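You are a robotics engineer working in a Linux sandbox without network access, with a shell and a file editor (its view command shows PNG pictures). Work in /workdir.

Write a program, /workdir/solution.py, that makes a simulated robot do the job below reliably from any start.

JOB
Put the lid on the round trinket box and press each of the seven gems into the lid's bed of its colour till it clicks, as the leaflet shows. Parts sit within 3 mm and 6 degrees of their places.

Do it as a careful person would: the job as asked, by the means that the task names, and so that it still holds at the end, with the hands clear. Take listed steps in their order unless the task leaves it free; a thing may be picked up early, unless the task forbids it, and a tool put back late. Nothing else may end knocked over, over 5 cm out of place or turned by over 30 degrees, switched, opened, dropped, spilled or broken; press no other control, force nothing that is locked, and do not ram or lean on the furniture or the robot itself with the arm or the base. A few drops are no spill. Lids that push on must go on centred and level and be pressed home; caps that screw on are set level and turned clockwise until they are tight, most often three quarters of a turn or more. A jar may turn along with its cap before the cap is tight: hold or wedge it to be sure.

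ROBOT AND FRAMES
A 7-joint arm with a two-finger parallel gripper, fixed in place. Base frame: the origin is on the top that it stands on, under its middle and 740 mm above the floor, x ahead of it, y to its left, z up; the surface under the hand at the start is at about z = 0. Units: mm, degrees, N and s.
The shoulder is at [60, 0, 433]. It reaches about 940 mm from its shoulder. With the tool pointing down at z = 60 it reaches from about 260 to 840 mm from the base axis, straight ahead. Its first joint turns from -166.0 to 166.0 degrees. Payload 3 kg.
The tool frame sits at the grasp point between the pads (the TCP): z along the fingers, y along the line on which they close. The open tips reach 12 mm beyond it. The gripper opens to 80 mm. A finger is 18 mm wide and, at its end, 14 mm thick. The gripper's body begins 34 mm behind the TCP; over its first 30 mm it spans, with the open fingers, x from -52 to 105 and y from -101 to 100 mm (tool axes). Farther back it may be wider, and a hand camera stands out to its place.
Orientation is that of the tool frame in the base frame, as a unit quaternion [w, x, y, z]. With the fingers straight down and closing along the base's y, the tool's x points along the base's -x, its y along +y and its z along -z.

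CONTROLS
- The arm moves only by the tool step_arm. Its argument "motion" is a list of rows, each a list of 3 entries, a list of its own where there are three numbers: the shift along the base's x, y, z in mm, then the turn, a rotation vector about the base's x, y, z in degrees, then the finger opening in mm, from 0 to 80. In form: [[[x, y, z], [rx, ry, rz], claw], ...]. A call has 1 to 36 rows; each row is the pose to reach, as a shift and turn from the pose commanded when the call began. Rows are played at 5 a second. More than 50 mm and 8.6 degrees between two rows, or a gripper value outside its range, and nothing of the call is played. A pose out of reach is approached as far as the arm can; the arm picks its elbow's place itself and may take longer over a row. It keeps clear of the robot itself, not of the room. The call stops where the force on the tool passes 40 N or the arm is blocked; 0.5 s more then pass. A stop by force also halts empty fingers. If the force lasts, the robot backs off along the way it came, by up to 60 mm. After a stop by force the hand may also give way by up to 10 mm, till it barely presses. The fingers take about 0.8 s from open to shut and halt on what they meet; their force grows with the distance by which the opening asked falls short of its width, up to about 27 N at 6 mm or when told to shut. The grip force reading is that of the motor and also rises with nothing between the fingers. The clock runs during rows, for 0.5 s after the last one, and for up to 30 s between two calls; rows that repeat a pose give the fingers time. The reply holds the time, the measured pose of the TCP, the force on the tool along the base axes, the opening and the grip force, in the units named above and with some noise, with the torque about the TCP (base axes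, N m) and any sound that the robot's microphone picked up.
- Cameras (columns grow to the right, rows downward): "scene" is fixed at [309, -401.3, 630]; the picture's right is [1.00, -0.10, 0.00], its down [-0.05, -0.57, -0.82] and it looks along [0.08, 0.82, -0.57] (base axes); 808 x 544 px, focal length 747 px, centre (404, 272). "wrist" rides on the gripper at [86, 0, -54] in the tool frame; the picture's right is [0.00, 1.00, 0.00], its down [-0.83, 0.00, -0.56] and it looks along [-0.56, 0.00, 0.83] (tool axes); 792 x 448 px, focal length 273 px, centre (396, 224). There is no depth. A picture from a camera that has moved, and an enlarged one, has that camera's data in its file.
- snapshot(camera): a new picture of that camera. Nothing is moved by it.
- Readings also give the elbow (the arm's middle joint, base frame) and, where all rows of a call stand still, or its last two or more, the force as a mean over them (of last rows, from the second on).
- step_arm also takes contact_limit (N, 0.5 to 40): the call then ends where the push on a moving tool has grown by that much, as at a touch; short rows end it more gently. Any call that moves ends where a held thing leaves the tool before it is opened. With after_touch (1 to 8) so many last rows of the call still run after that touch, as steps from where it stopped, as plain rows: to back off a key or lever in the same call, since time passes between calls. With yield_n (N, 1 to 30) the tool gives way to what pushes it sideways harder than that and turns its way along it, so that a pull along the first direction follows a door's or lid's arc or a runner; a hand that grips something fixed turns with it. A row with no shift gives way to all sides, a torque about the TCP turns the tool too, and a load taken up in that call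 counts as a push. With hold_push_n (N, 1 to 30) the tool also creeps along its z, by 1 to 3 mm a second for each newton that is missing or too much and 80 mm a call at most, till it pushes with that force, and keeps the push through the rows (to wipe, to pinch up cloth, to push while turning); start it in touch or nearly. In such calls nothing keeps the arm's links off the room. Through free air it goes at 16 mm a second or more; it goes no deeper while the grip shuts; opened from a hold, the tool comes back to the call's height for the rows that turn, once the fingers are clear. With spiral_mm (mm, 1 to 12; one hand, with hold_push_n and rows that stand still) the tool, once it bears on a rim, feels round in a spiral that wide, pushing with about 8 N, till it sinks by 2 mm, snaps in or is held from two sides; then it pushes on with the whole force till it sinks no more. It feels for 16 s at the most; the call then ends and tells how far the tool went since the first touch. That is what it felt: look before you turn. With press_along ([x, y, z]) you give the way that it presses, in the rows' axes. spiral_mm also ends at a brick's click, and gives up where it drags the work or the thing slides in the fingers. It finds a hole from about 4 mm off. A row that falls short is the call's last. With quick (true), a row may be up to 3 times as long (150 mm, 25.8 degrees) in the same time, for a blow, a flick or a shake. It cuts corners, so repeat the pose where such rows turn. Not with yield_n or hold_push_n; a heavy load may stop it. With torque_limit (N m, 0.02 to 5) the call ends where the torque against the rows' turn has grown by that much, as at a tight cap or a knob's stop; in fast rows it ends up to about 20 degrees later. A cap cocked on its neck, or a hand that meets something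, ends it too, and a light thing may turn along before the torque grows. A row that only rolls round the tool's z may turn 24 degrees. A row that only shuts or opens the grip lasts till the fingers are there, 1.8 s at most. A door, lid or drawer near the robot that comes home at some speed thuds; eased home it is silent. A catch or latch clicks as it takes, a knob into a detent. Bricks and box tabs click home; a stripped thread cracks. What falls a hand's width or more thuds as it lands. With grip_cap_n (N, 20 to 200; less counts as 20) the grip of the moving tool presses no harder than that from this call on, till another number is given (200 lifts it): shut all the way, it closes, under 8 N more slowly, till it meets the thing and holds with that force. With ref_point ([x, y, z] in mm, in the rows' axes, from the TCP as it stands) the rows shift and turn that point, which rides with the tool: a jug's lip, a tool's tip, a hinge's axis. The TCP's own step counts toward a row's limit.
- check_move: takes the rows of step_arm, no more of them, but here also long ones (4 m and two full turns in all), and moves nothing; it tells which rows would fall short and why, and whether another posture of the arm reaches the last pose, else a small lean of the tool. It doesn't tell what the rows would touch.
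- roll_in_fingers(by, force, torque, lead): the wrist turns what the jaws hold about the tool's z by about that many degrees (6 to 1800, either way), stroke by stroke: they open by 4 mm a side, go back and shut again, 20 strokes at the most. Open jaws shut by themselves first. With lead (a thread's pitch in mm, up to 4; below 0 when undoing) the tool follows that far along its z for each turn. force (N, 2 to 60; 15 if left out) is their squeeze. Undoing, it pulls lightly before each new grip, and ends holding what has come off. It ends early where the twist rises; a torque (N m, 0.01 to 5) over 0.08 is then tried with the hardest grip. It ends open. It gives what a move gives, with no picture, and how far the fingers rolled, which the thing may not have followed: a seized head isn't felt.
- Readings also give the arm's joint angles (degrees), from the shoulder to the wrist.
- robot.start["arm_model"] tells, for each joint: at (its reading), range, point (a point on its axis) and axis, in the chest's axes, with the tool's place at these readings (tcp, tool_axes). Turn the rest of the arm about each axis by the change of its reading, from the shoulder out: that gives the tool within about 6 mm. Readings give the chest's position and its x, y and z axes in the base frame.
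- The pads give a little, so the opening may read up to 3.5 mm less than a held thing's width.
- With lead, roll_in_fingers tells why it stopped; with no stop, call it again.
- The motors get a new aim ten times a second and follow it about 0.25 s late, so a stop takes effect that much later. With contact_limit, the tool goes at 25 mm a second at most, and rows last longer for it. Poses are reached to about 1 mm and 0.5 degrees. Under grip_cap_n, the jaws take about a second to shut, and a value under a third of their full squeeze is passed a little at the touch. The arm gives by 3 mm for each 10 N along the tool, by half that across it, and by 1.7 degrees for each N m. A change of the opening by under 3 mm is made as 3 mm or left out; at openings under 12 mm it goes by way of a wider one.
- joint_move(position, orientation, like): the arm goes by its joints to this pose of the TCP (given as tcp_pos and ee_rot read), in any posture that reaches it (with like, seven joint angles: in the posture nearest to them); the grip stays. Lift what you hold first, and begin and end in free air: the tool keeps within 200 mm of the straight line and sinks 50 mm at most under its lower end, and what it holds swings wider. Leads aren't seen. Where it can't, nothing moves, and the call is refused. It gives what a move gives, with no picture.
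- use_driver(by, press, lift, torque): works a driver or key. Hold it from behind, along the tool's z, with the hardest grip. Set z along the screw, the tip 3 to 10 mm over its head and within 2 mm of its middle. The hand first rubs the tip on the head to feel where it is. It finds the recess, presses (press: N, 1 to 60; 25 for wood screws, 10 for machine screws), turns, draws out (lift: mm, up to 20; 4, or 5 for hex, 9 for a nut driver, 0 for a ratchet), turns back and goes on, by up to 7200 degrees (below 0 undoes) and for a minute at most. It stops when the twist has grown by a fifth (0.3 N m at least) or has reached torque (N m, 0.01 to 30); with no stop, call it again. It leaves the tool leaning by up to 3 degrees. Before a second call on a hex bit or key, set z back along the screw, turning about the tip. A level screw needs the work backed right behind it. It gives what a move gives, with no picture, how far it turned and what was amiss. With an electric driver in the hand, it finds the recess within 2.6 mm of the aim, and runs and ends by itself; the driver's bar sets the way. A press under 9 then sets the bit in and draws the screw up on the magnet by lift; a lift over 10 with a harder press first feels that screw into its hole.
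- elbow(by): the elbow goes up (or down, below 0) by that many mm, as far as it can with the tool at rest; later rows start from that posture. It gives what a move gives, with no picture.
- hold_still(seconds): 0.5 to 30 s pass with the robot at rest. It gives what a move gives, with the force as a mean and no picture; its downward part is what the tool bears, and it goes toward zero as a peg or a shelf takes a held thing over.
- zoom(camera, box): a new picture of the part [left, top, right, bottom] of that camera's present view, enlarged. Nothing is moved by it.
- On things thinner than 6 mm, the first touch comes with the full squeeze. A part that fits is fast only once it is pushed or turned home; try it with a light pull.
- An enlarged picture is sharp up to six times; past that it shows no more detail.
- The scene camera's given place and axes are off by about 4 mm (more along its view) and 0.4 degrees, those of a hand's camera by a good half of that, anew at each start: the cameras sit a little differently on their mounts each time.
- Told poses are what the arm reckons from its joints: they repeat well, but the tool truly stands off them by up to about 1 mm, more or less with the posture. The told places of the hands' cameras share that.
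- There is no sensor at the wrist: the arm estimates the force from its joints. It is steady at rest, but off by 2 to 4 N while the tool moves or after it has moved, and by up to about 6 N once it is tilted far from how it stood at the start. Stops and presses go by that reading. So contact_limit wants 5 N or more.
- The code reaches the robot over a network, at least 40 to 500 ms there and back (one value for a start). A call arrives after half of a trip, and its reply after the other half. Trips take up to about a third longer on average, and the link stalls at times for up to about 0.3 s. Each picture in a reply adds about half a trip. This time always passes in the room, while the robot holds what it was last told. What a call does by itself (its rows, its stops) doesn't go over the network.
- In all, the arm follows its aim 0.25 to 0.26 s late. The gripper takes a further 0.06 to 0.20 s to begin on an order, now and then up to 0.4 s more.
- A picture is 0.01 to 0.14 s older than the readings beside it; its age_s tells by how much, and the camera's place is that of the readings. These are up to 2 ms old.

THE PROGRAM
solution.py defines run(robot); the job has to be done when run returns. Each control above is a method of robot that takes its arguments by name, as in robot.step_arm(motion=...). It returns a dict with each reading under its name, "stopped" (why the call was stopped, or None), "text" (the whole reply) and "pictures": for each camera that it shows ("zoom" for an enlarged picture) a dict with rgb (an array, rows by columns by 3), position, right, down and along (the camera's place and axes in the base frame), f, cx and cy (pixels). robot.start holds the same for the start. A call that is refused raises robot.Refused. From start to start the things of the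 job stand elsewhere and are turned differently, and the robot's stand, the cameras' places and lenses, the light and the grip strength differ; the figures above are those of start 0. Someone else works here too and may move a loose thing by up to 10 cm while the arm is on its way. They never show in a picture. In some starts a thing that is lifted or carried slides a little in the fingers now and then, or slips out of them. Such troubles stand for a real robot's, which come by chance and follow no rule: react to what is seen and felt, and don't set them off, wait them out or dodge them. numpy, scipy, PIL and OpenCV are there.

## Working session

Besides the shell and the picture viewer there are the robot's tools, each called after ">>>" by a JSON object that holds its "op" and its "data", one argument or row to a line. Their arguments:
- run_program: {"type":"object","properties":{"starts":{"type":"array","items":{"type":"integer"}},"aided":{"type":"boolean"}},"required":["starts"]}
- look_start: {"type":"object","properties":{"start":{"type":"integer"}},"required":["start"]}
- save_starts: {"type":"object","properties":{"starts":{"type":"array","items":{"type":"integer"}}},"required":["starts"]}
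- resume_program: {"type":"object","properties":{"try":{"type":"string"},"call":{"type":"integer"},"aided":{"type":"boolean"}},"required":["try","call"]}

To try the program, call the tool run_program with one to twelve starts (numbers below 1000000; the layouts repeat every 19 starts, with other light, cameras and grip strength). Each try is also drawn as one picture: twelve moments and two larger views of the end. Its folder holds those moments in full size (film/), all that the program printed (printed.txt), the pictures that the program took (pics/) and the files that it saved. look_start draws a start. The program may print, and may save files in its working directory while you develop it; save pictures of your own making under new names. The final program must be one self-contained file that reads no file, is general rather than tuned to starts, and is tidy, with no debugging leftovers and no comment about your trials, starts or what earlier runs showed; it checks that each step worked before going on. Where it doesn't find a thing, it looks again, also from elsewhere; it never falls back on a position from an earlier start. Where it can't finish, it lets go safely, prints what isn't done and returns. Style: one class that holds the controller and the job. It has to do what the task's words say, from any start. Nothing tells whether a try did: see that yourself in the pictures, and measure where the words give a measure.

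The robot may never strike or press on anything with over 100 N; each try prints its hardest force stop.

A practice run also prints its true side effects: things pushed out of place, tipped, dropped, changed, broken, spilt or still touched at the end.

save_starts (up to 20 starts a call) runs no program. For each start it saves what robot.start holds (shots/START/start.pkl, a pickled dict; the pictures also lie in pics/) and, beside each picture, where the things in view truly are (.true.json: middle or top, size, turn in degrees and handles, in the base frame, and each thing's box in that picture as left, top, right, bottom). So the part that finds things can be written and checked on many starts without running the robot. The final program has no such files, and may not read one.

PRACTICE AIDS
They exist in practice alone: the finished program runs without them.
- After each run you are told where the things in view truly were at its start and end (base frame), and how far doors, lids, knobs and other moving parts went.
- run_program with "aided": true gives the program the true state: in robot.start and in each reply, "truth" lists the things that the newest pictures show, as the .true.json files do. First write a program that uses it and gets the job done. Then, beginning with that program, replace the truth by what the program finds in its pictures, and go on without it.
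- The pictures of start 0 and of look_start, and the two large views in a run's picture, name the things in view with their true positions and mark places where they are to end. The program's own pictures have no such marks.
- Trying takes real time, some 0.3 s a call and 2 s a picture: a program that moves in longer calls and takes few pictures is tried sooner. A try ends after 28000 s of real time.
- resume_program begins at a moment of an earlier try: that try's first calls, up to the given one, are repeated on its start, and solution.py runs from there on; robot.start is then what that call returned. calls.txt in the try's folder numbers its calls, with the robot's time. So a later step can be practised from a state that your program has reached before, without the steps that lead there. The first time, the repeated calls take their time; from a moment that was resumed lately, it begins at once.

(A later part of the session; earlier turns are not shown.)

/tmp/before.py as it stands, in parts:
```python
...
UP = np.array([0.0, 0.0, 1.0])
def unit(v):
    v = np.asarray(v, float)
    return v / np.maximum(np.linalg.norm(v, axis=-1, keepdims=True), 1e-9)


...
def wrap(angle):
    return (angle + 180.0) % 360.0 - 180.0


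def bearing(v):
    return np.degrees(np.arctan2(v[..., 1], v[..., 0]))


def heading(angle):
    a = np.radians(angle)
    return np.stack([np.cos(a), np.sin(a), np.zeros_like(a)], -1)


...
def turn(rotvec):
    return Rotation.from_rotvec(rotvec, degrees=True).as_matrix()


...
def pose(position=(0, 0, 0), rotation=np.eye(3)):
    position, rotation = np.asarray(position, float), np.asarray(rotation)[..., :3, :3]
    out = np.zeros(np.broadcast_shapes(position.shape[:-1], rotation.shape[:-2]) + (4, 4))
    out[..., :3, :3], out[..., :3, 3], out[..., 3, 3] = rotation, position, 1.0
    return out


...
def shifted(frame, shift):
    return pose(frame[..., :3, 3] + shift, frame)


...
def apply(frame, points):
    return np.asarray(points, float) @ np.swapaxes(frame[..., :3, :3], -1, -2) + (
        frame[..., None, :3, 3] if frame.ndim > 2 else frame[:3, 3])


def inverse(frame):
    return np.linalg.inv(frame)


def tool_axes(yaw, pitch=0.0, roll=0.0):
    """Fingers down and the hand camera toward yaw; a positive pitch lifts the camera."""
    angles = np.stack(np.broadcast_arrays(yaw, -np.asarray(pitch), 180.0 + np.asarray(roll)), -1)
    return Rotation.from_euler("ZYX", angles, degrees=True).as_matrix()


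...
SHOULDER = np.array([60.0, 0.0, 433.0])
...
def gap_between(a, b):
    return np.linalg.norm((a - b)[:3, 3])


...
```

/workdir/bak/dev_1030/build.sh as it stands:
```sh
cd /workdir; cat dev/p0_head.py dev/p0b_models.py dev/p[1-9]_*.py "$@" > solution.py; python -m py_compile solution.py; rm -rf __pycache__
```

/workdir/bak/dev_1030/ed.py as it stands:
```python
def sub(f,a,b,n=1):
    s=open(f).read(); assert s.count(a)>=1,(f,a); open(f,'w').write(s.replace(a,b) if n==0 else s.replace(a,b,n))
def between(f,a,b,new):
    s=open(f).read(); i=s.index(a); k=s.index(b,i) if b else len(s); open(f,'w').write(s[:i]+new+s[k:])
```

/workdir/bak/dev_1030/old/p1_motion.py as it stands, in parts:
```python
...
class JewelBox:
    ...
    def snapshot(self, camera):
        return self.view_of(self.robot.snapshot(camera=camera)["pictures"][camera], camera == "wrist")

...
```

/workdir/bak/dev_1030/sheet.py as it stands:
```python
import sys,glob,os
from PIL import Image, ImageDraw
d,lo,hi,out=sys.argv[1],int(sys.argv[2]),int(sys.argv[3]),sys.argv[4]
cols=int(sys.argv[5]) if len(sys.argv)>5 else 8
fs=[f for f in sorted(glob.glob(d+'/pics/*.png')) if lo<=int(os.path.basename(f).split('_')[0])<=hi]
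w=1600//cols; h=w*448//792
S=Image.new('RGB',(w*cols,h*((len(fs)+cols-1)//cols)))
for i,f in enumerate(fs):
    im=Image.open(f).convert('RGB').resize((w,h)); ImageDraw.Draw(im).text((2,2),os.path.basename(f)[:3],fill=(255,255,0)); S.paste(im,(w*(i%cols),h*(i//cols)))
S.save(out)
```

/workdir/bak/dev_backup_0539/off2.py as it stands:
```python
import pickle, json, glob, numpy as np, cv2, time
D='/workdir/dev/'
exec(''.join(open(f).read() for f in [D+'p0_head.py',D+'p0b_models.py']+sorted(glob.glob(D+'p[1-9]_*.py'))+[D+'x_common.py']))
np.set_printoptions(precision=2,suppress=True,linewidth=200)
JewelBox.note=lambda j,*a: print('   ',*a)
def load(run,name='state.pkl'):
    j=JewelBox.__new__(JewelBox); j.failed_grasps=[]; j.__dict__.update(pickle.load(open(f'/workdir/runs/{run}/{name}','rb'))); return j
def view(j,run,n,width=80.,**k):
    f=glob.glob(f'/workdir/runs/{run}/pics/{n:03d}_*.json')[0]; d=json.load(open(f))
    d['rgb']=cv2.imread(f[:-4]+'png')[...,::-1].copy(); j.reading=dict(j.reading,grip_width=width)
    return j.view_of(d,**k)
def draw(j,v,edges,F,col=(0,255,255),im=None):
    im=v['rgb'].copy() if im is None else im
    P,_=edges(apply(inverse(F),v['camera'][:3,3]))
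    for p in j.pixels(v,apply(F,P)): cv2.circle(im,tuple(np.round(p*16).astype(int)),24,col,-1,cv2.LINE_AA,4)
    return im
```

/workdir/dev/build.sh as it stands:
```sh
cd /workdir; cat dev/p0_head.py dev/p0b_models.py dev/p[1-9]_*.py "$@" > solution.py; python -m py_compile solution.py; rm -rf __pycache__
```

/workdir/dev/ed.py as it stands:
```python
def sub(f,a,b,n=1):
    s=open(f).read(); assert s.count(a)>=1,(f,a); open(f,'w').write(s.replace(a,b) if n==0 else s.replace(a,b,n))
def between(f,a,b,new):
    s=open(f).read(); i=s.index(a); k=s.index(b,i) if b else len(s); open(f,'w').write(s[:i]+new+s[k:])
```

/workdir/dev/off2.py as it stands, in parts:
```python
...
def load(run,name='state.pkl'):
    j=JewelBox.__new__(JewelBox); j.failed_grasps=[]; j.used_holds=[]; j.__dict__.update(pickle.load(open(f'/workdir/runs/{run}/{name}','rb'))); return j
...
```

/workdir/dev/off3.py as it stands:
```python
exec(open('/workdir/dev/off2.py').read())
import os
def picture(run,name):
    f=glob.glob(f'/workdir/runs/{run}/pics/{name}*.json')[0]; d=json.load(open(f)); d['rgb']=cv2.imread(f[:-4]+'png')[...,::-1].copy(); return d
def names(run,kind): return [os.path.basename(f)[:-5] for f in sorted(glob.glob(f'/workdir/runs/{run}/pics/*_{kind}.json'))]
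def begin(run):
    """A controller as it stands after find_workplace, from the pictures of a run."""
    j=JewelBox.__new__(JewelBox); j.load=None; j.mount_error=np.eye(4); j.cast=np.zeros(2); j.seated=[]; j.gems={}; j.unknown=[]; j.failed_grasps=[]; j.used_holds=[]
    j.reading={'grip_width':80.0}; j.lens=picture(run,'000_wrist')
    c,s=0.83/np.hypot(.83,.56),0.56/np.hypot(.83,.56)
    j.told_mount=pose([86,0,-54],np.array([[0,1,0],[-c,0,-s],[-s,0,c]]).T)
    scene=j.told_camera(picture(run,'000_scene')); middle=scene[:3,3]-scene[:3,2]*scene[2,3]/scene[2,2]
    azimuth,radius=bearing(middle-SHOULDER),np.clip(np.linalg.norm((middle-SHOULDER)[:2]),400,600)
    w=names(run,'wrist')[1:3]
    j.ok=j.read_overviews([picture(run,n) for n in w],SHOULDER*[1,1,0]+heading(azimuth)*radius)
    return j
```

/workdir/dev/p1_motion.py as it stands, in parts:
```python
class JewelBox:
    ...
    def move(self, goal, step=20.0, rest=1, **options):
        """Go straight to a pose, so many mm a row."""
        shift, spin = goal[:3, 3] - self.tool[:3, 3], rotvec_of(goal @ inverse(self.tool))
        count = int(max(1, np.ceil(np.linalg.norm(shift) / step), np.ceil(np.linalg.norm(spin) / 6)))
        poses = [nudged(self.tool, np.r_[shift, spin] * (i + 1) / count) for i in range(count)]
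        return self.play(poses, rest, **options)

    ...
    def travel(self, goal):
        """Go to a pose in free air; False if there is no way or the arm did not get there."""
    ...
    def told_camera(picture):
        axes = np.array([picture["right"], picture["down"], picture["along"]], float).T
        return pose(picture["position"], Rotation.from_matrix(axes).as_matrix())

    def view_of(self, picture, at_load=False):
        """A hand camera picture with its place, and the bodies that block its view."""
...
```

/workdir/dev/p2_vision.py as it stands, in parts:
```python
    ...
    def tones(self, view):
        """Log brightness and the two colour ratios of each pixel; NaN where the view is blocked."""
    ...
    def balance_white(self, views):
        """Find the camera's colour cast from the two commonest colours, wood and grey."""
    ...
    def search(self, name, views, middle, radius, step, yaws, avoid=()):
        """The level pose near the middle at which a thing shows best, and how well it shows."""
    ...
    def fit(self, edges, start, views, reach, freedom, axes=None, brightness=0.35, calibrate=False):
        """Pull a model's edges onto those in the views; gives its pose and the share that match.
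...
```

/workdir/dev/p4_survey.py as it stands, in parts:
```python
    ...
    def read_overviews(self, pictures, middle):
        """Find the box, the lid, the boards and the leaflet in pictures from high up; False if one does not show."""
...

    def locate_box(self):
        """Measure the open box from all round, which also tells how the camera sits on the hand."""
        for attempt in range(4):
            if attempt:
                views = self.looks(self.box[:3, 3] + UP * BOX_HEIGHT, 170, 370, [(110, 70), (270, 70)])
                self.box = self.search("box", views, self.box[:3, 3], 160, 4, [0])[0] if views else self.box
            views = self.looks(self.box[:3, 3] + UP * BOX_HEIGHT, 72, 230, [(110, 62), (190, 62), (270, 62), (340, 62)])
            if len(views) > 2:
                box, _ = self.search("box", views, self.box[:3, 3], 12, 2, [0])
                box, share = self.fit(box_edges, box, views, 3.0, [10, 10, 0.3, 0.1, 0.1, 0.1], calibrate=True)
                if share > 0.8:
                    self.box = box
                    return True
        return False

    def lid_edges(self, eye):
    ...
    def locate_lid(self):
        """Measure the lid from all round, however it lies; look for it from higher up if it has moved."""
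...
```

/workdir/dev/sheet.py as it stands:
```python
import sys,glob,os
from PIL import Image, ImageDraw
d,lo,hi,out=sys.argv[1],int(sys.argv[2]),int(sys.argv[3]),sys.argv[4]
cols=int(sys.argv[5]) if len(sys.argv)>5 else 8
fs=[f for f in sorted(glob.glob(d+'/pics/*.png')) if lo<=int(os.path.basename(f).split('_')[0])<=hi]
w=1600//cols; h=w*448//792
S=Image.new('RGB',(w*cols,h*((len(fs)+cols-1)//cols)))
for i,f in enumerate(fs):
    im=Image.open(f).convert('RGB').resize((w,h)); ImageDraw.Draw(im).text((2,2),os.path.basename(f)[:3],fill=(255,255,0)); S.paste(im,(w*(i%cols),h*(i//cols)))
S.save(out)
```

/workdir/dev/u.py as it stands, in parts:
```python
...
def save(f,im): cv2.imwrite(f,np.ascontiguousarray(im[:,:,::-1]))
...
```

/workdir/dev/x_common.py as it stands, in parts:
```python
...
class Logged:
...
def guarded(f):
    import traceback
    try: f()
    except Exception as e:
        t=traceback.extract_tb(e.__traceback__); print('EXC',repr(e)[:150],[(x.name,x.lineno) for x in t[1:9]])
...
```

```bash
cd /workdir; python - <<'E'
import sys; sys.path.insert(0,'dev')
from ed import *
f='dev/p4_survey.py'
sub(f,'''            if len(views) > 2:
                box, _ = self.search("box", views, self.box[:3, 3], 12, 2, [0])
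                box, share = self.fit(box_edges, box, views, 3.0, [10, 10, 0.3, 0.1, 0.1, 0.1], calibrate=True)
                if share > 0.8:
                    self.box = box
                    return True
        return False
''','''            if len(views) > 2 and self.measure_box(views):
                return True
        return False
''')
sub(f,'''    def locate_box(self):
        """Measure the open box from all round, which also tells how the camera sits on the hand."""
''','''    def measure_box(self, views):
        """Fit the box's rim in views from all round, which also tells how the camera sits on the hand."""
        rows, offsets = [0.05 * np.eye(5)], [np.zeros(5)]
        for view in views:
            guess, _ = self.search("box", [view], self.box[:3, 3], 20, 2, [0])
            seen, share = max((self.fit(box_edges, guess, [view], reach, [10, 10, 10, 0.1, 0.1, 0.1])
                               for reach in (3, 5)), key=lambda f: f[1])
            rows.append(share ** 4 * np.c_[np.eye(3, 2), -view["camera"][:3, :3]])
            offsets.append(share ** 4 * (seen - self.box)[:3, 3])
        step = np.linalg.lstsq(np.vstack(rows), np.concatenate(offsets), rcond=None)[0]
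        before, self.mount_error = self.mount_error, self.mount_error @ pose(step[2:])
        views = [dict(view, camera=view["camera"] @ pose(step[2:])) for view in views]
        box, share = self.fit(box_edges, shifted(self.box, np.r_[step[:2], 0]), views, 3.0,
                              [10, 10, 0.3, 0.1, 0.1, 0.1], calibrate=True)
        self.note('measure_box', round(share, 2), box[:3, 3].round(1), self.mount_error[:3, 3].round(1))
        if share > 0.8:
            self.box = box
        else:
            self.mount_error = before
        return share > 0.8

    def locate_box(self):
        """Measure the open box; look for it from higher up if it has moved."""
''')
E
cat > dev/t26.py <<'E'
exec(open('/workdir/dev/off3.py').read())
import sys
L=[]
JewelBox.note=lambda j,*a: L.append(a)
rng=np.random.default_rng(int(sys.argv[1]))
for d in sorted(glob.glob('/workdir/runs/'+sys.argv[2])):
    run=os.path.basename(d); L.clear(); j=begin(run); ov=[a for a in L]
    if not j.ok: print(run,'overview failed',ov); continue
    z=names(run,'zoom')[:4]; box0=j.box; out=[]
    for k in range(4):
        j.mount_error=np.eye(4); j.box=box0
        extra=np.eye(4) if k==0 else pose(unit(rng.normal(size=3))*7,turn(unit(rng.normal(size=3))*0.3))
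        views=[j.view_of(picture(run,n)) for n in z]; views=[dict(v,camera=v['camera']@extra) for v in views]
        if k==0:
            b,_=j.search('box',views,j.box[:3,3],12,2,[0]); ob,osh=j.fit(box_edges,b,views,3.0,[10,10,.3,.1,.1,.1],calibrate=True); om=j.mount_error; j.mount_error=np.eye(4)
        t=time.time(); ok=j.measure_box(views); t=time.time()-t; sh=L[-1][1]; m=extra@j.mount_error
        if k==0: ref,rb=m,j.box; out.append(f"old {osh:.2f} new {sh:.2f} m {m[:3,3].round(1)} dbox {gap_between(ob,j.box):.2f} dm {gap_between(om,m):.2f} {t:.1f}s")
        else: out.append(f"{sh:.2f}/{gap_between(j.box,rb):.1f}/{gap_between(m,ref):.1f}")
    print(run[-3:],' '.join(out),'| ov',ov[0][1:3],np.round(ov[0][3],2),ov[1][1],flush=True)
E
(OMP_NUM_THREADS=1 python dev/t26.py 1 '040_*' > /tmp/a.txt 2>&1 &  OMP_NUM_THREADS=1 python dev/t26.py 2 '038_*' > /tmp/b.txt 2>&1; wait); cat /tmp/a.txt /tmp/b.txt | sed 's/np.float64//g'
```

```text
212 old 0.98 new 0.98 m [-0.2  2.3  1.4] dbox 0.01 dm 0.14 0.2s 0.98/0.0/0.4 0.98/0.1/0.2 0.98/0.0/0.3 | ov ((0.98), (0.88)) [0.88 0.91] 0.92
213 old 0.97 new 0.97 m [ 1.2  3.  -2.3] dbox 0.05 dm 0.26 0.2s 0.97/0.0/0.3 0.97/0.0/0.3 0.97/0.0/0.3 | ov ((0.98), (0.88)) [0.8  0.78] 0.92
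214 old 0.97 new 0.97 m [2.  0.4 2.8] dbox 0.03 dm 0.19 0.2s 0.97/0.0/0.3 0.97/0.1/0.3 0.97/0.1/0.4 | ov ((0.98), (0.88)) [0.81 0.91] 0.92
215 old 0.97 new 0.96 m [-1.3  2.  -1. ] dbox 0.03 dm 0.14 0.2s 0.97/0.0/0.4 0.96/0.0/0.3 0.96/0.1/0.6 | ov ((0.98), (0.87)) [0.8  0.87] 0.95
216 old 0.98 new 0.98 m [0.4 0.4 0.4] dbox 0.01 dm 0.10 0.2s 0.97/0.1/0.2 0.98/0.0/0.3 0.98/0.0/0.2 | ov ((0.97), (0.88)) [0.84 0.85] 0.93
217 old 0.96 new 0.96 m [ 0.6  1.1 -4.4] dbox 0.06 dm 0.13 0.2s 0.97/0.1/0.4 0.97/0.1/0.5 0.96/0.0/0.2 | ov ((0.98), (0.88)) [0.86 0.86] 0.9
218 old 0.96 new 0.96 m [ 1.2  0.1 -2.9] dbox 0.03 dm 0.09 0.2s 0.96/0.1/0.3 0.96/0.1/0.5 0.96/0.1/0.6 | ov ((0.98), (0.88)) [0.82 0.85] 0.92
219 old 0.97 new 0.97 m [ 0.7 -0.4 -2.7] dbox 0.04 dm 0.15 0.2s 0.97/0.1/0.4 0.97/0.0/0.2 0.97/0.0/0.3 | ov ((0.98), (0.88)) [0.79 0.84] 0.93
220 old 0.53 new 0.98 m [ 1.9  4.2 -0.3] dbox 2.65 dm 4.63 0.2s 0.98/0.1/0.3 0.98/0.1/0.3 0.98/0.1/0.5 | ov ((0.87), (0.85)) [0.74 0.76] 0.92
221 old 0.97 new 0.97 m [-0.8  0.7 -2.2] dbox 0.04 dm 0.14 0.2s 0.97/0.0/0.4 0.97/0.1/0.3 0.97/0.0/0.2 | ov ((0.98), (0.88)) [0.86 0.88] 0.92
222 old 0.96 new 0.96 m [ 0.4  1.3 -2.9] dbox 0.04 dm 0.12 0.2s 0.96/0.0/0.3 0.96/0.1/0.4 0.97/0.0/0.4 | ov ((0.98), (0.88)) [0.94 0.9 ] 0.92
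223 old 0.96 new 0.96 m [-2.1 -1.1 -0.8] dbox 0.02 dm 0.20 0.2s 0.96/0.0/0.4 0.96/0.0/0.3 0.96/0.1/0.1 | ov ((0.98), (0.87)) [0.78 0.82] 0.91
038_start200 overview failed [('overview', (0.16), (0.14), [(0.43), (0.45)], array([0.04, 0.06]))]
201 old 0.97 new 0.97 m [ 1.6  3.6 -0.4] dbox 0.04 dm 0.31 0.2s 0.97/0.0/0.3 0.97/0.1/0.5 0.97/0.1/0.5 | ov ((0.96), (0.88)) [0.75 0.76] 0.94
202 old 0.96 new 0.96 m [-1.9 -0.5 -2.7] dbox 0.03 dm 0.12 0.2s 0.96/0.0/0.2 0.97/0.0/0.2 0.96/0.0/0.3 | ov ((0.97), (0.88)) [0.88 0.94] 0.93
203 old 0.97 new 0.97 m [ 0.2 -0.5  0.4] dbox 0.01 dm 0.08 0.2s 0.97/0.1/0.1 0.97/0.1/0.3 0.97/0.1/0.3 | ov ((0.98), (0.88)) [0.92 0.9 ] 0.91
204 old 0.96 new 0.96 m [ 1.   0.7 -0.4] dbox 0.01 dm 0.04 0.2s 0.96/0.1/0.1 0.96/0.1/0.4 0.96/0.1/0.5 | ov ((0.98), (0.86)) [0.87 0.94] 0.92
205 old 0.97 new 0.97 m [0.9 2.  3.2] dbox 0.02 dm 0.19 0.2s 0.97/0.1/0.4 0.97/0.0/0.4 0.97/0.1/0.5 | ov ((0.97), (0.87)) [0.75 0.83] 0.92
206 old 0.96 new 0.96 m [-1.9  0.7  1.4] dbox 0.02 dm 0.13 0.2s 0.96/0.0/0.4 0.96/0.0/0.4 0.96/0.0/0.3 | ov ((0.98), (0.88)) [0.94 0.92] 0.96
207 old 0.96 new 0.96 m [ 1.1  0.7 -1.4] dbox 0.02 dm 0.09 0.2s 0.96/0.1/0.3 0.96/0.0/0.3 0.96/0.1/0.4 | ov ((0.98), (0.88)) [0.81 0.81] 0.82
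208 old 0.96 new 0.97 m [-0.9  3.  -1.8] dbox 0.04 dm 0.21 0.2s 0.96/0.1/0.3 0.96/0.1/0.5 0.97/0.1/0.5 | ov ((0.98), (0.88)) [0.86 0.89] 0.93
209 old 0.97 new 0.97 m [-1.8 -2.1 -1. ] dbox 0.02 dm 0.17 0.2s 0.98/0.0/0.3 0.97/0.0/0.3 0.97/0.0/0.3 | ov ((0.96), (0.83)) [0.87 0.78] 0.89
210 old 0.96 new 0.96 m [0.3 0.9 0.4] dbox 0.01 dm 0.06 0.2s 0.96/0.1/0.3 0.96/0.1/0.5 0.96/0.1/0.5 | ov ((0.98), (0.88)) [0.96 0.95] 0.91
211 old 0.96 new 0.96 m [ 0.5  1.2 -3.7] dbox 0.05 dm 0.15 0.3s 0.96/0.1/0.2 0.96/0.0/0.3 0.96/0.1/0.3 | ov ((0.98), (0.88)) [0.82 0.9 ] 0.92
```

```bash
cd /workdir; python dev/sheet.py runs/038_start200 0 42 /tmp/s.png 4; head -40 runs/038_start200/calls.txt | paste - - - - - | cut -c1-150
```

```text
1 1.2 s step_arm	2 6.1 s step_arm	3 7.0 s elbow	4 7.2 s snapshot	5 12.1 s step_arm
6 13.9 s step_arm	7 15.4 s elbow	8 15.6 s snapshot	9 23.5 s step_arm	10 25.4 s step_arm
11 25.5 s snapshot	12 30.5 s step_arm	13 32.3 s step_arm	14 32.4 s snapshot	15 40.3 s step_arm
16 43.0 s step_arm	17 43.1 s snapshot	18 48.1 s step_arm	19 49.9 s step_arm	20 50.0 s snapshot
21 57.7 s step_arm	22 58.7 s elbow	23 58.8 s snapshot	24 63.8 s step_arm	25 65.6 s step_arm
26 66.5 s elbow	27 66.7 s snapshot	28 74.6 s step_arm	29 78.6 s step_arm	30 78.8 s snapshot
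31 83.7 s step_arm	32 85.5 s step_arm	33 85.7 s snapshot	34 94.2 s step_arm	35 94.3 s zoom
36 97.1 s step_arm	37 97.2 s zoom	38 100.8 s step_arm	39 100.9 s zoom	40 103.5 s step_arm
```

View /tmp/s.png

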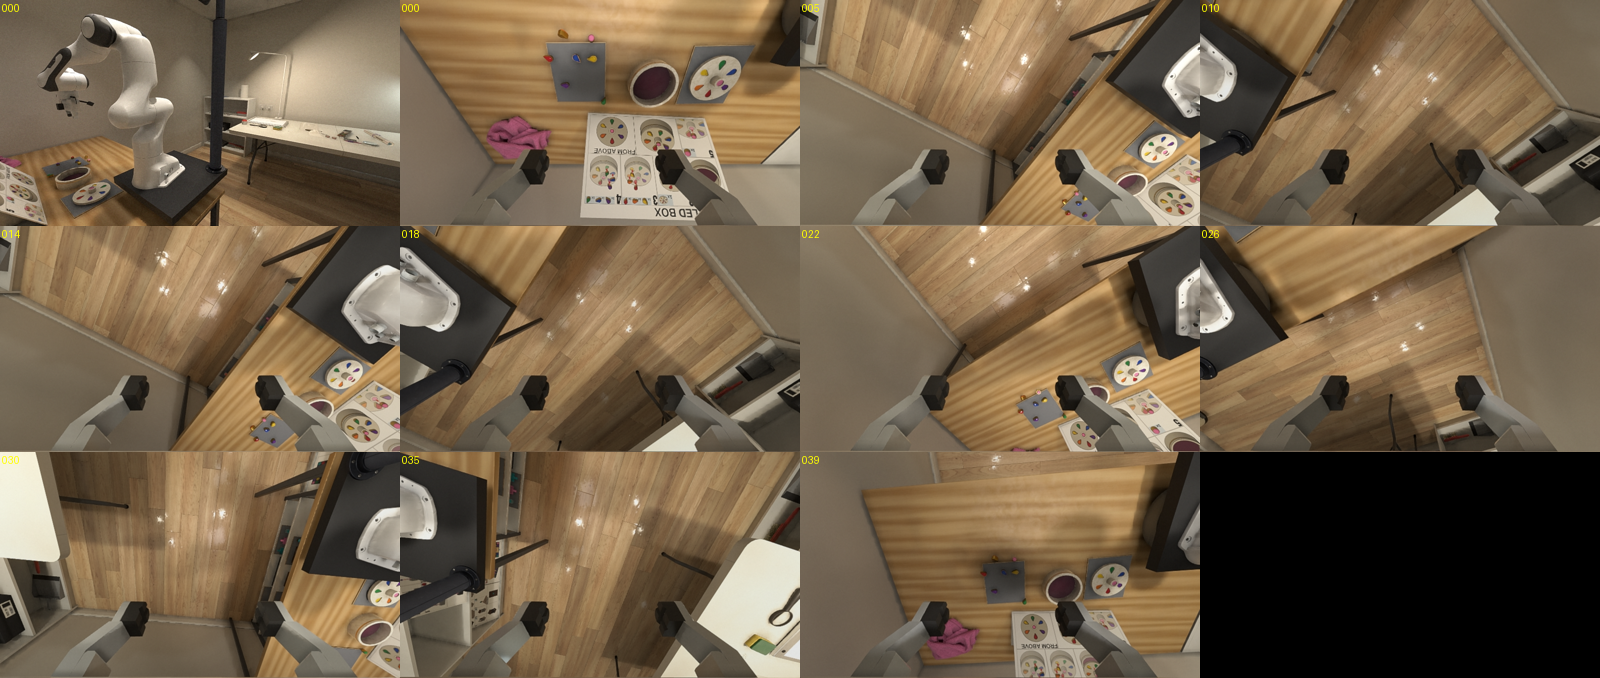

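>>> {"op": "save_starts", "data": {
  "starts": [300,301,302,303,304,305,306,307,308,309,310,311,312,313,314,315,316,317,318,319]
}}

```text
shots/300: start.pkl, pics/000_scene.true.json, pics/000_wrist.true.json
shots/301: start.pkl, pics/000_scene.true.json, pics/000_wrist.true.json
shots/302: start.pkl, pics/000_scene.true.json, pics/000_wrist.true.json
shots/303: start.pkl, pics/000_scene.true.json, pics/000_wrist.true.json
shots/304: start.pkl, pics/000_scene.true.json, pics/000_wrist.true.json
shots/305: start.pkl, pics/000_scene.true.json, pics/000_wrist.true.json
shots/306: start.pkl, pics/000_scene.true.json, pics/000_wrist.true.json
shots/307: start.pkl, pics/000_scene.true.json, pics/000_wrist.true.json
shots/308: start.pkl, pics/000_scene.true.json, pics/000_wrist.true.json
shots/309: start.pkl, pics/000_scene.true.json, pics/000_wrist.true.json
shots/310: start.pkl, pics/000_scene.true.json, pics/000_wrist.true.json
shots/311: start.pkl, pics/000_scene.true.json, pics/000_wrist.true.json
shots/312: start.pkl, pics/000_scene.true.json, pics/000_wrist.true.json
shots/313: start.pkl, pics/000_scene.true.json, pics/000_wrist.true.json
shots/314: start.pkl, pics/000_scene.true.json, pics/000_wrist.true.json
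shots/315: start.pkl, pics/000_scene.true.json, pics/000_wrist.true.json
shots/316: start.pkl, pics/000_scene.true.json, pics/000_wrist.true.json
shots/317: start.pkl, pics/000_scene.true.json, pics/000_wrist.true.json
shots/318: start.pkl, pics/000_scene.true.json, pics/000_wrist.true.json
shots/319: start.pkl, pics/000_scene.true.json, pics/000_wrist.true.json
```

>>> {"op": "save_starts", "data": {
  "starts": [320,321,322,323,324,325,326,327,328,329,330,331,332,333,334,335,336,337,338,339]
}}

```text
shots/320: start.pkl, pics/000_scene.true.json, pics/000_wrist.true.json
shots/321: start.pkl, pics/000_scene.true.json, pics/000_wrist.true.json
shots/322: start.pkl, pics/000_scene.true.json, pics/000_wrist.true.json
shots/323: start.pkl, pics/000_scene.true.json, pics/000_wrist.true.json
shots/324: start.pkl, pics/000_scene.true.json, pics/000_wrist.true.json
shots/325: start.pkl, pics/000_scene.true.json, pics/000_wrist.true.json
shots/326: start.pkl, pics/000_scene.true.json, pics/000_wrist.true.json
shots/327: start.pkl, pics/000_scene.true.json, pics/000_wrist.true.json
shots/328: start.pkl, pics/000_scene.true.json, pics/000_wrist.true.json
shots/329: start.pkl, pics/000_scene.true.json, pics/000_wrist.true.json
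shots/330: start.pkl, pics/000_scene.true.json, pics/000_wrist.true.json
shots/331: start.pkl, pics/000_scene.true.json, pics/000_wrist.true.json
shots/332: start.pkl, pics/000_scene.true.json, pics/000_wrist.true.json
shots/333: start.pkl, pics/000_scene.true.json, pics/000_wrist.true.json
shots/334: start.pkl, pics/000_scene.true.json, pics/000_wrist.true.json
shots/335: start.pkl, pics/000_scene.true.json, pics/000_wrist.true.json
shots/336: start.pkl, pics/000_scene.true.json, pics/000_wrist.true.json
shots/337: start.pkl, pics/000_scene.true.json, pics/000_wrist.true.json
shots/338: start.pkl, pics/000_scene.true.json, pics/000_wrist.true.json
shots/339: start.pkl, pics/000_scene.true.json, pics/000_wrist.true.json
```

```bash
cd /workdir; ls shots | wc -l; ls shots/300 shots/300/pics; grep -n "def find_workplace" -A22 dev/p4_survey.py | grep -v note | cut -c1-150 | head -5
```

```text
62
shots/300:
pics
start.pkl

shots/300/pics:
000_scene.json
000_scene.png
000_scene.true.json
000_wrist.json
000_wrist.png
000_wrist.true.json
34:    def find_workplace(self):
35-        """Look down from high up on the place that the scene camera faces, then on places round about."""
36-        scene = self.told_camera(self.robot.start["pictures"]["scene"])
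37-        middle = scene[:3, 3] - scene[:3, 2] * scene[2, 3] / scene[2, 2]
38-        azimuth, radius = bearing(middle - SHOULDER), np.clip(np.linalg.norm((middle - SHOULDER)[:2]), 400, 600)
```

```bash
cd /workdir; cat > dev/t27.py <<'E'
exec(open('/workdir/dev/off3.py').read())
rows={}
for d in glob.glob('/workdir/shots/*')+glob.glob('/workdir/runs/03[178]_*')+glob.glob('/workdir/runs/040_*'):
    try: sc=json.load(open(d+'/pics/000_scene.json')); wr=json.load(open(d+'/pics/000_wrist.json'))
    except Exception: continue
    n=int(d.split('start')[-1].split('/')[-1]); rows[n]=(sc,wr,d)
box={}
for n,(sc,wr,d) in rows.items():
    for f in glob.glob(d+'/pics/000_*.true.json'):
        T=json.load(open(f)); T=T if isinstance(T,list) else T.get('things',T)
        for t in T:
            if t['name']=='round trinket box': box[n%19]=np.array(t.get('centre') or t.get('middle'))
c,s=0.83/np.hypot(.83,.56),0.56/np.hypot(.83,.56); M=pose([86,0,-54],np.array([[0,1,0],[-c,0,-s],[-s,0,c]]).T)
out={}
for n in sorted(rows):
    sc,wr,d=rows[n]; S=JewelBox.told_camera(sc); W=JewelBox.told_camera(wr); T=W@inverse(M); b=box[n%19]
    mid=S[:3,3]-S[:3,2]*S[2,3]/S[2,2]; az=lambda p:bearing(p-SHOULDER)
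    out.setdefault(n%19,[]).append(f"{n}:{wrap(az(mid)-az(b)):.0f}/{wrap(az(T[:3,3])-az(b)):.0f},{np.linalg.norm((T[:3,3]-b)[:2]):.0f},z{T[2,3]:.0f}")
for k in sorted(out): print(k,f"az {az(box[k]):.0f} r {np.linalg.norm((box[k]-SHOULDER)[:2]):.0f} |",' '.join(out[k]))
print(len(rows))
E
python dev/t27.py
```

```text
0 az 49 r 464 | 0:7/-27,295,z253 19:20/29,258,z301 114:15/21,170,z329 209:26/-2,28,z355 304:-0/18,153,z328 323:13/-18,159,z290
1 az -74 r 473 | 1:-4/15,130,z332 20:4/39,299,z282 115:18/-6,62,z340 134:9/11,117,z261 210:-3/-17,172,z290 305:4/11,93,z351 324:12/1,71,z264
2 az -72 r 425 | 2:14/41,334,z264 116:14/12,92,z341 211:12/1,39,z343 306:3/-48,403,z254 325:2/-44,316,z282
3 az -74 r 473 | 3:16/-39,302,z305 117:16/29,236,z315 212:3/38,294,z294 307:15/26,216,z281 326:10/2,93,z291
4 az -76 r 501 | 4:-5/-15,134,z320 118:-7/-6,74,z319 137:9/35,290,z354 213:-2/-1,76,z288 308:-6/-5,46,z252 327:7/-42,345,z255
5 az -66 r 443 | 5:6/-38,293,z354 119:3/-9,74,z274 214:6/27,207,z327 309:3/-34,263,z283 328:0/38,273,z285
6 az 11 r 454 | 6:7/-13,107,z315 120:-0/-4,29,z331 215:1/-17,132,z303 310:17/48,354,z347 329:-1/-12,102,z332
7 az -87 r 506 | 7:20/-15,163,z345 121:11/42,352,z355 216:-0/-40,341,z255 311:4/-36,321,z355 330:10/43,354,z329
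8 az -41 r 399 | 27:-1/39,275,z323 46:0/-51,372,z260 122:-6/15,159,z250 141:16/43,296,z356 217:-5/-31,246,z293 312:3/7,55,z300 331:-7/28,238,z253
9 az -86 r 406 | 9:-7/-16,115,z298 123:0/-22,183,z264 218:-0/-36,351,z309 313:9/9,63,z248 332:-0/-17,122,z338
10 az -67 r 413 | 10:-1/23,205,z262 124:-1/-46,378,z276 200:-82/-14,166,z352 219:4/-47,358,z315 314:10/-29,203,z307 333:4/-45,335,z263
11 az 61 r 481 | 11:-5/-4,35,z335 125:-3/27,234,z312 201:-0/-26,222,z309 220:1/18,153,z350 315:1/-25,213,z289 334:-1/27,220,z285
12 az 25 r 429 | 12:26/-56,396,z259 126:-6/15,114,z256 202:-3/-24,175,z319 221:15/12,130,z305 316:-4/11,123,z274 335:8/-13,108,z322
13 az -70 r 378 | 13:3/-18,121,z352 127:4/21,175,z266 203:9/-24,235,z323 222:4/17,147,z297 317:19/28,188,z298 336:21/-35,261,z317
14 az -81 r 448 | 14:2/13,106,z292 128:-4/-9,74,z324 204:10/8,101,z254 223:10/6,55,z315 318:9/-5,100,z262 337:-10/-17,134,z255
15 az -87 r 506 | 15:6/-6,51,z288 129:8/-42,341,z356 205:1/6,63,z304 300:4/19,169,z325 319:14/-31,261,z260 338:1/-7,129,z301
16 az -72 r 425 | 16:-7/-22,161,z345 130:6/3,62,z290 206:-10/-5,118,z253 301:-4/40,284,z304 320:-4/16,125,z284 339:-3/-51,407,z272
17 az -81 r 442 | 17:23/-3,60,z351 131:27/33,244,z277 207:3/-13,106,z322 302:-4/-27,254,z313 321:16/12,118,z283
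18 az 72 r 517 | 18:9/-40,354,z275 132:8/12,173,z323 208:15/16,149,z247 303:-6/-42,348,z342 322:12/27,246,z349
108
```

```bash
cd /workdir; cat >> dev/t27.py <<'E'
R=[]
for n in sorted(rows):
    sc,wr,d=rows[n]; S=JewelBox.told_camera(sc); T=JewelBox.told_camera(wr)@inverse(M); mid=S[:3,3]-S[:3,2]*S[2,3]/S[2,2]
    R.append((n,np.linalg.norm((mid-SHOULDER)[:2]),np.degrees(np.arcsin(-S[2,2])),S[2,3],sc['f'],bearing(mid-SHOULDER),np.linalg.norm((T[:3,3]-SHOULDER)[:2]),bearing(T[:3,3]-SHOULDER),np.linalg.norm((T[:3,3]-mid)[:2])))
R=np.array(R); o=R[R[:,0]!=200]; print('n r pitch z f az | hand r az, hand-mid'); print(o.min(0),o.max(0),R[R[:,0]==200],sep='\n')
E
python dev/t27.py | tail -4
python - <<'E'
import glob
from PIL import Image
ns=[300,301,302,303,304,305,306,307,308,309,310,311,312,313,314,315,316,317,318]
S=Image.new('RGB',(1600,4*215))
for i,n in enumerate(ns): S.paste(Image.open(f'/workdir/shots/{n}/pics/000_scene.png').convert('RGB').resize((320,215)),(320*(i%5),215*(i//5)))
S.paste(Image.open('/workdir/runs/038_start200/pics/000_scene.png').convert('RGB').resize((320,215)),(1280,645)); S.save('/tmp/s.png')
E
```

```text
n r pitch z f az | hand r az, hand-mid
[   0.    334.59   30.09  548.9   316.5   -92.37  363.48 -128.65   30.68]
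[ 339.    709.3    76.06 1132.9   747.3    87.08  615.13   98.38  499.06]
[[ 200.   1924.99   12.47  549.7   322.   -149.    535.71  -80.96 1794.73]]
```

View /tmp/s.png

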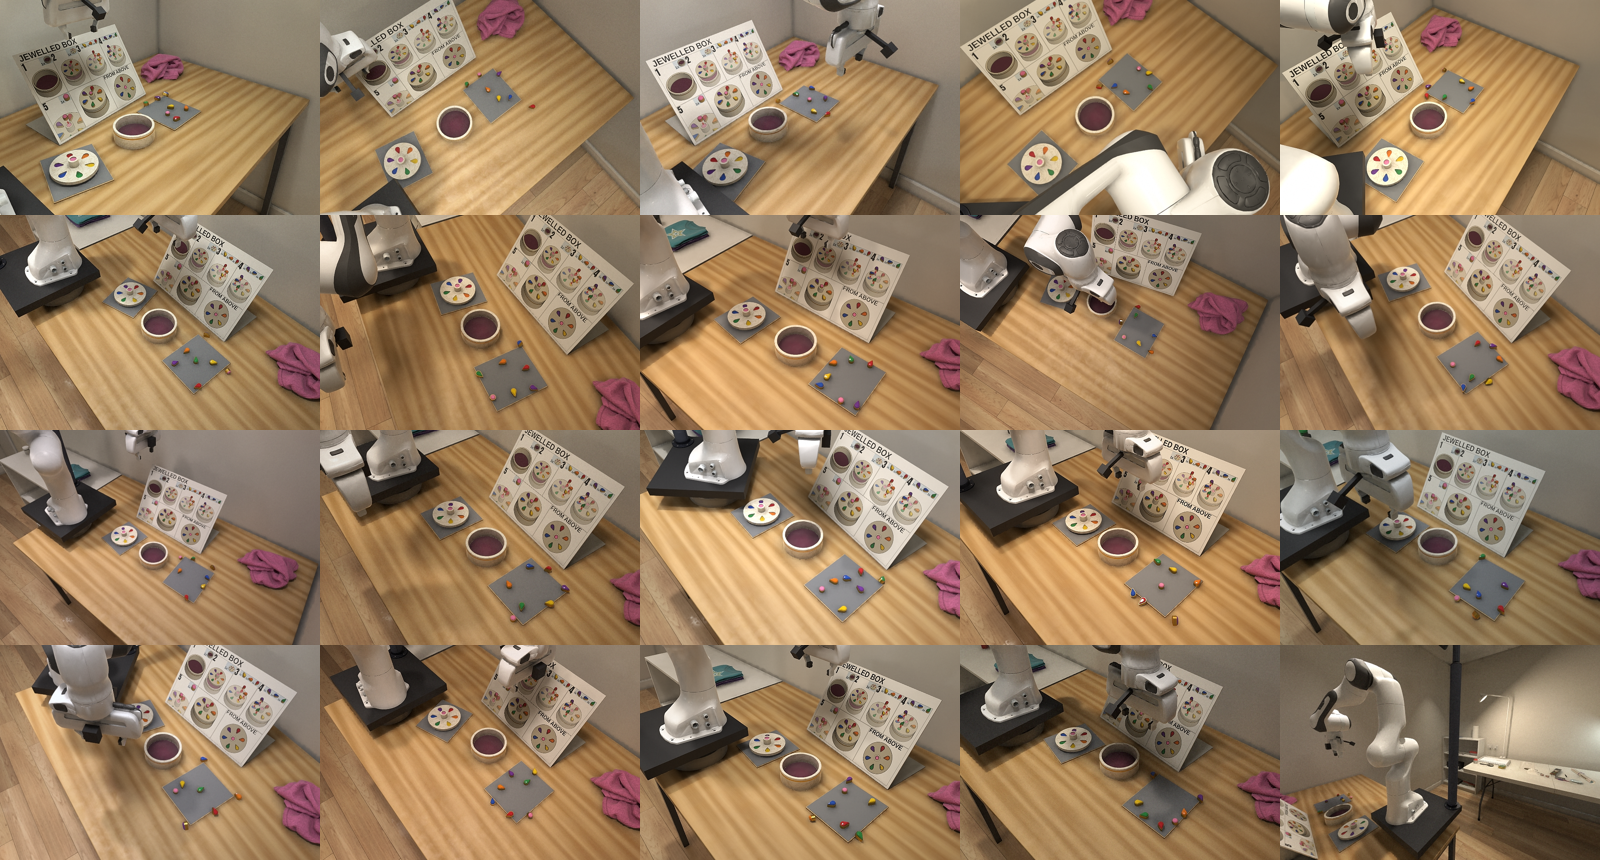

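```bash
cd /workdir; cat > dev/t28.py <<'E'
exec(open('/workdir/dev/t27.py').read().split("out={}")[0])
def pic(d,name):
    p=json.load(open(f'{d}/pics/000_{name}.json')); p['rgb']=cv2.imread(f'{d}/pics/000_{name}.png')[...,::-1].copy(); return p
res=[]
for n in sorted(rows):
    d=rows[n][2]; j=JewelBox.__new__(JewelBox); j.load=None; j.mount_error=np.eye(4); j.reading={'grip_width':80.}; j.told_mount=M
    views=[dict(j.view_of(pic(d,'scene')),blockers=[]),j.view_of(pic(d,'wrist'))]
    for v in views: j.balance_white([v]); j.tones(v)
    T=JewelBox.told_camera(rows[n][1])@inverse(M); t=time.time(); r=[n]
    for vs in (views,views[:1]):
        b,s=j.search('box',vs,T[:3,3]*[1,1,0],560,7,[0]); r+=[np.linalg.norm((b[:3,3]-box[n%19])[:2]),s]
    res.append(r+[time.time()-t])
res=np.array(res); print('both: wrong',res[res[:,1]>25][:,:3].tolist(),'lowest right',np.sort(res[res[:,1]<=25][:,2])[:8])
print('scene: wrong',res[res[:,3]>25][:,[0,3,4]].round(2).tolist(),'lowest right',np.sort(res[res[:,3]<=25][:,4])[:8],res[:,5].max(),res[res[:,0]==200])
E
python dev/t28.py
```

```text
both: wrong [[12.0, 48.405452274354126, 0.6879739958494517], [115.0, 487.75508348170547, 0.5229730287076154], [120.0, 508.5636264348314, 0.8661301165766044], [122.0, 497.01989083231115, 0.8224128284745227], [124.0, 48.67211052324159, 0.7335029664295258], [131.0, 48.59568114197423, 0.6497943030942799], [134.0, 582.1530866807824, 0.8823534248701108], [200.0, 409.9889619976489, 0.7429064692872944], [208.0, 586.164744988928, 0.8431372889010451], [220.0, 575.9639161149759, 0.8145861294180314], [335.0, 33.23059532623493, 0.5692868232727051]] lowest right [0.63 0.65 0.66 0.66 0.67 0.7  0.7  0.71]
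scene: wrong [[4.0, 376.18, 0.62], [12.0, 46.3, 0.7], [17.0, 505.65, 0.62], [115.0, 398.91, 0.57], [118.0, 484.53, 0.89], [120.0, 508.56, 0.87], [128.0, 471.7, 0.72], [131.0, 50.44, 0.69], [200.0, 230.94, 0.61], [206.0, 454.18, 0.86], [308.0, 361.87, 0.83], [330.0, 544.02, 0.85], [335.0, 40.97, 0.61]] lowest right [0.69 0.69 0.69 0.7  0.73 0.73 0.78 0.81] 0.20176959037780762 [[200.   409.99   0.74 230.94   0.61   0.16]]
```

```bash
cd /workdir; python - <<'E'
import sys; sys.path.insert(0,'dev')
from ed import *
f='dev/p4_survey.py'
between(f,'    def find_workplace(self):','    def measure_box','''    def first_guess(self):
        """Azimuth and radius of the place that the scene camera faces, if within reach, else of one by the hand."""
        scene = self.told_camera(self.robot.start["pictures"]["scene"])
        offset = (scene[:3, 3] - scene[:3, 2] * scene[2, 3] / min(scene[2, 2], -0.01) - SHOULDER)[:2]
        if np.linalg.norm(offset) < 900:
            return bearing(offset), np.clip(np.linalg.norm(offset), 400, 600)
        return bearing(self.tool[:3, 3] - SHOULDER), 450.0

    def find_workplace(self):
        """Look down from high up on the likeliest place, then on places to both sides, never behind the robot."""
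        first, reach = self.first_guess()
        self.move(shifted(self.tool, UP * max(0, 400 - self.tool[2, 3])), 40)
        for forward, radius in ((0, reach), (25, 450), (-25, 450), (55, 450), (-55, 450), (10, 400), (-10, 520)):
            azimuth = np.clip(first - forward * np.copysign(1, first), -110, 110)
            middle = SHOULDER * [1, 1, 0] + heading(azimuth) * radius
            pictures = []
            for side in (270, 100):
                self.travel(pose(middle + UP * 420, tool_axes(azimuth + side, 15)))
                pictures.append(self.robot.snapshot(camera="wrist")["pictures"]["wrist"])
            if self.read_overviews(pictures, middle):
                return True
        return False

''')
E
cat > dev/x_first.py <<'E'
# practice only: ignores the scene camera, and stops once box and lid are measured
def run(robot):
    j=JewelBox(Logged(robot))
    j.first_guess=lambda: (bearing(j.tool[:3,3]-SHOULDER),450.0)
    def go():
        print(j.find_workplace(),j.reading['time_s'],j.locate_box(),j.locate_lid(),'box',j.box[:2,3].round(1),'lid',j.lid[:2,3].round(1),'row',j.row[:2,3].round(),bearing(j.row[:3,0]).round(1),'leaflet',apply(j.leaflet,[0,79,133]).round(),bearing(j.leaflet[:3,0]).round(1),len(j.boards))
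    guarded(go)
E
sh dev/build.sh dev/x_common.py dev/x_first.py
```

```text
(no output)
```

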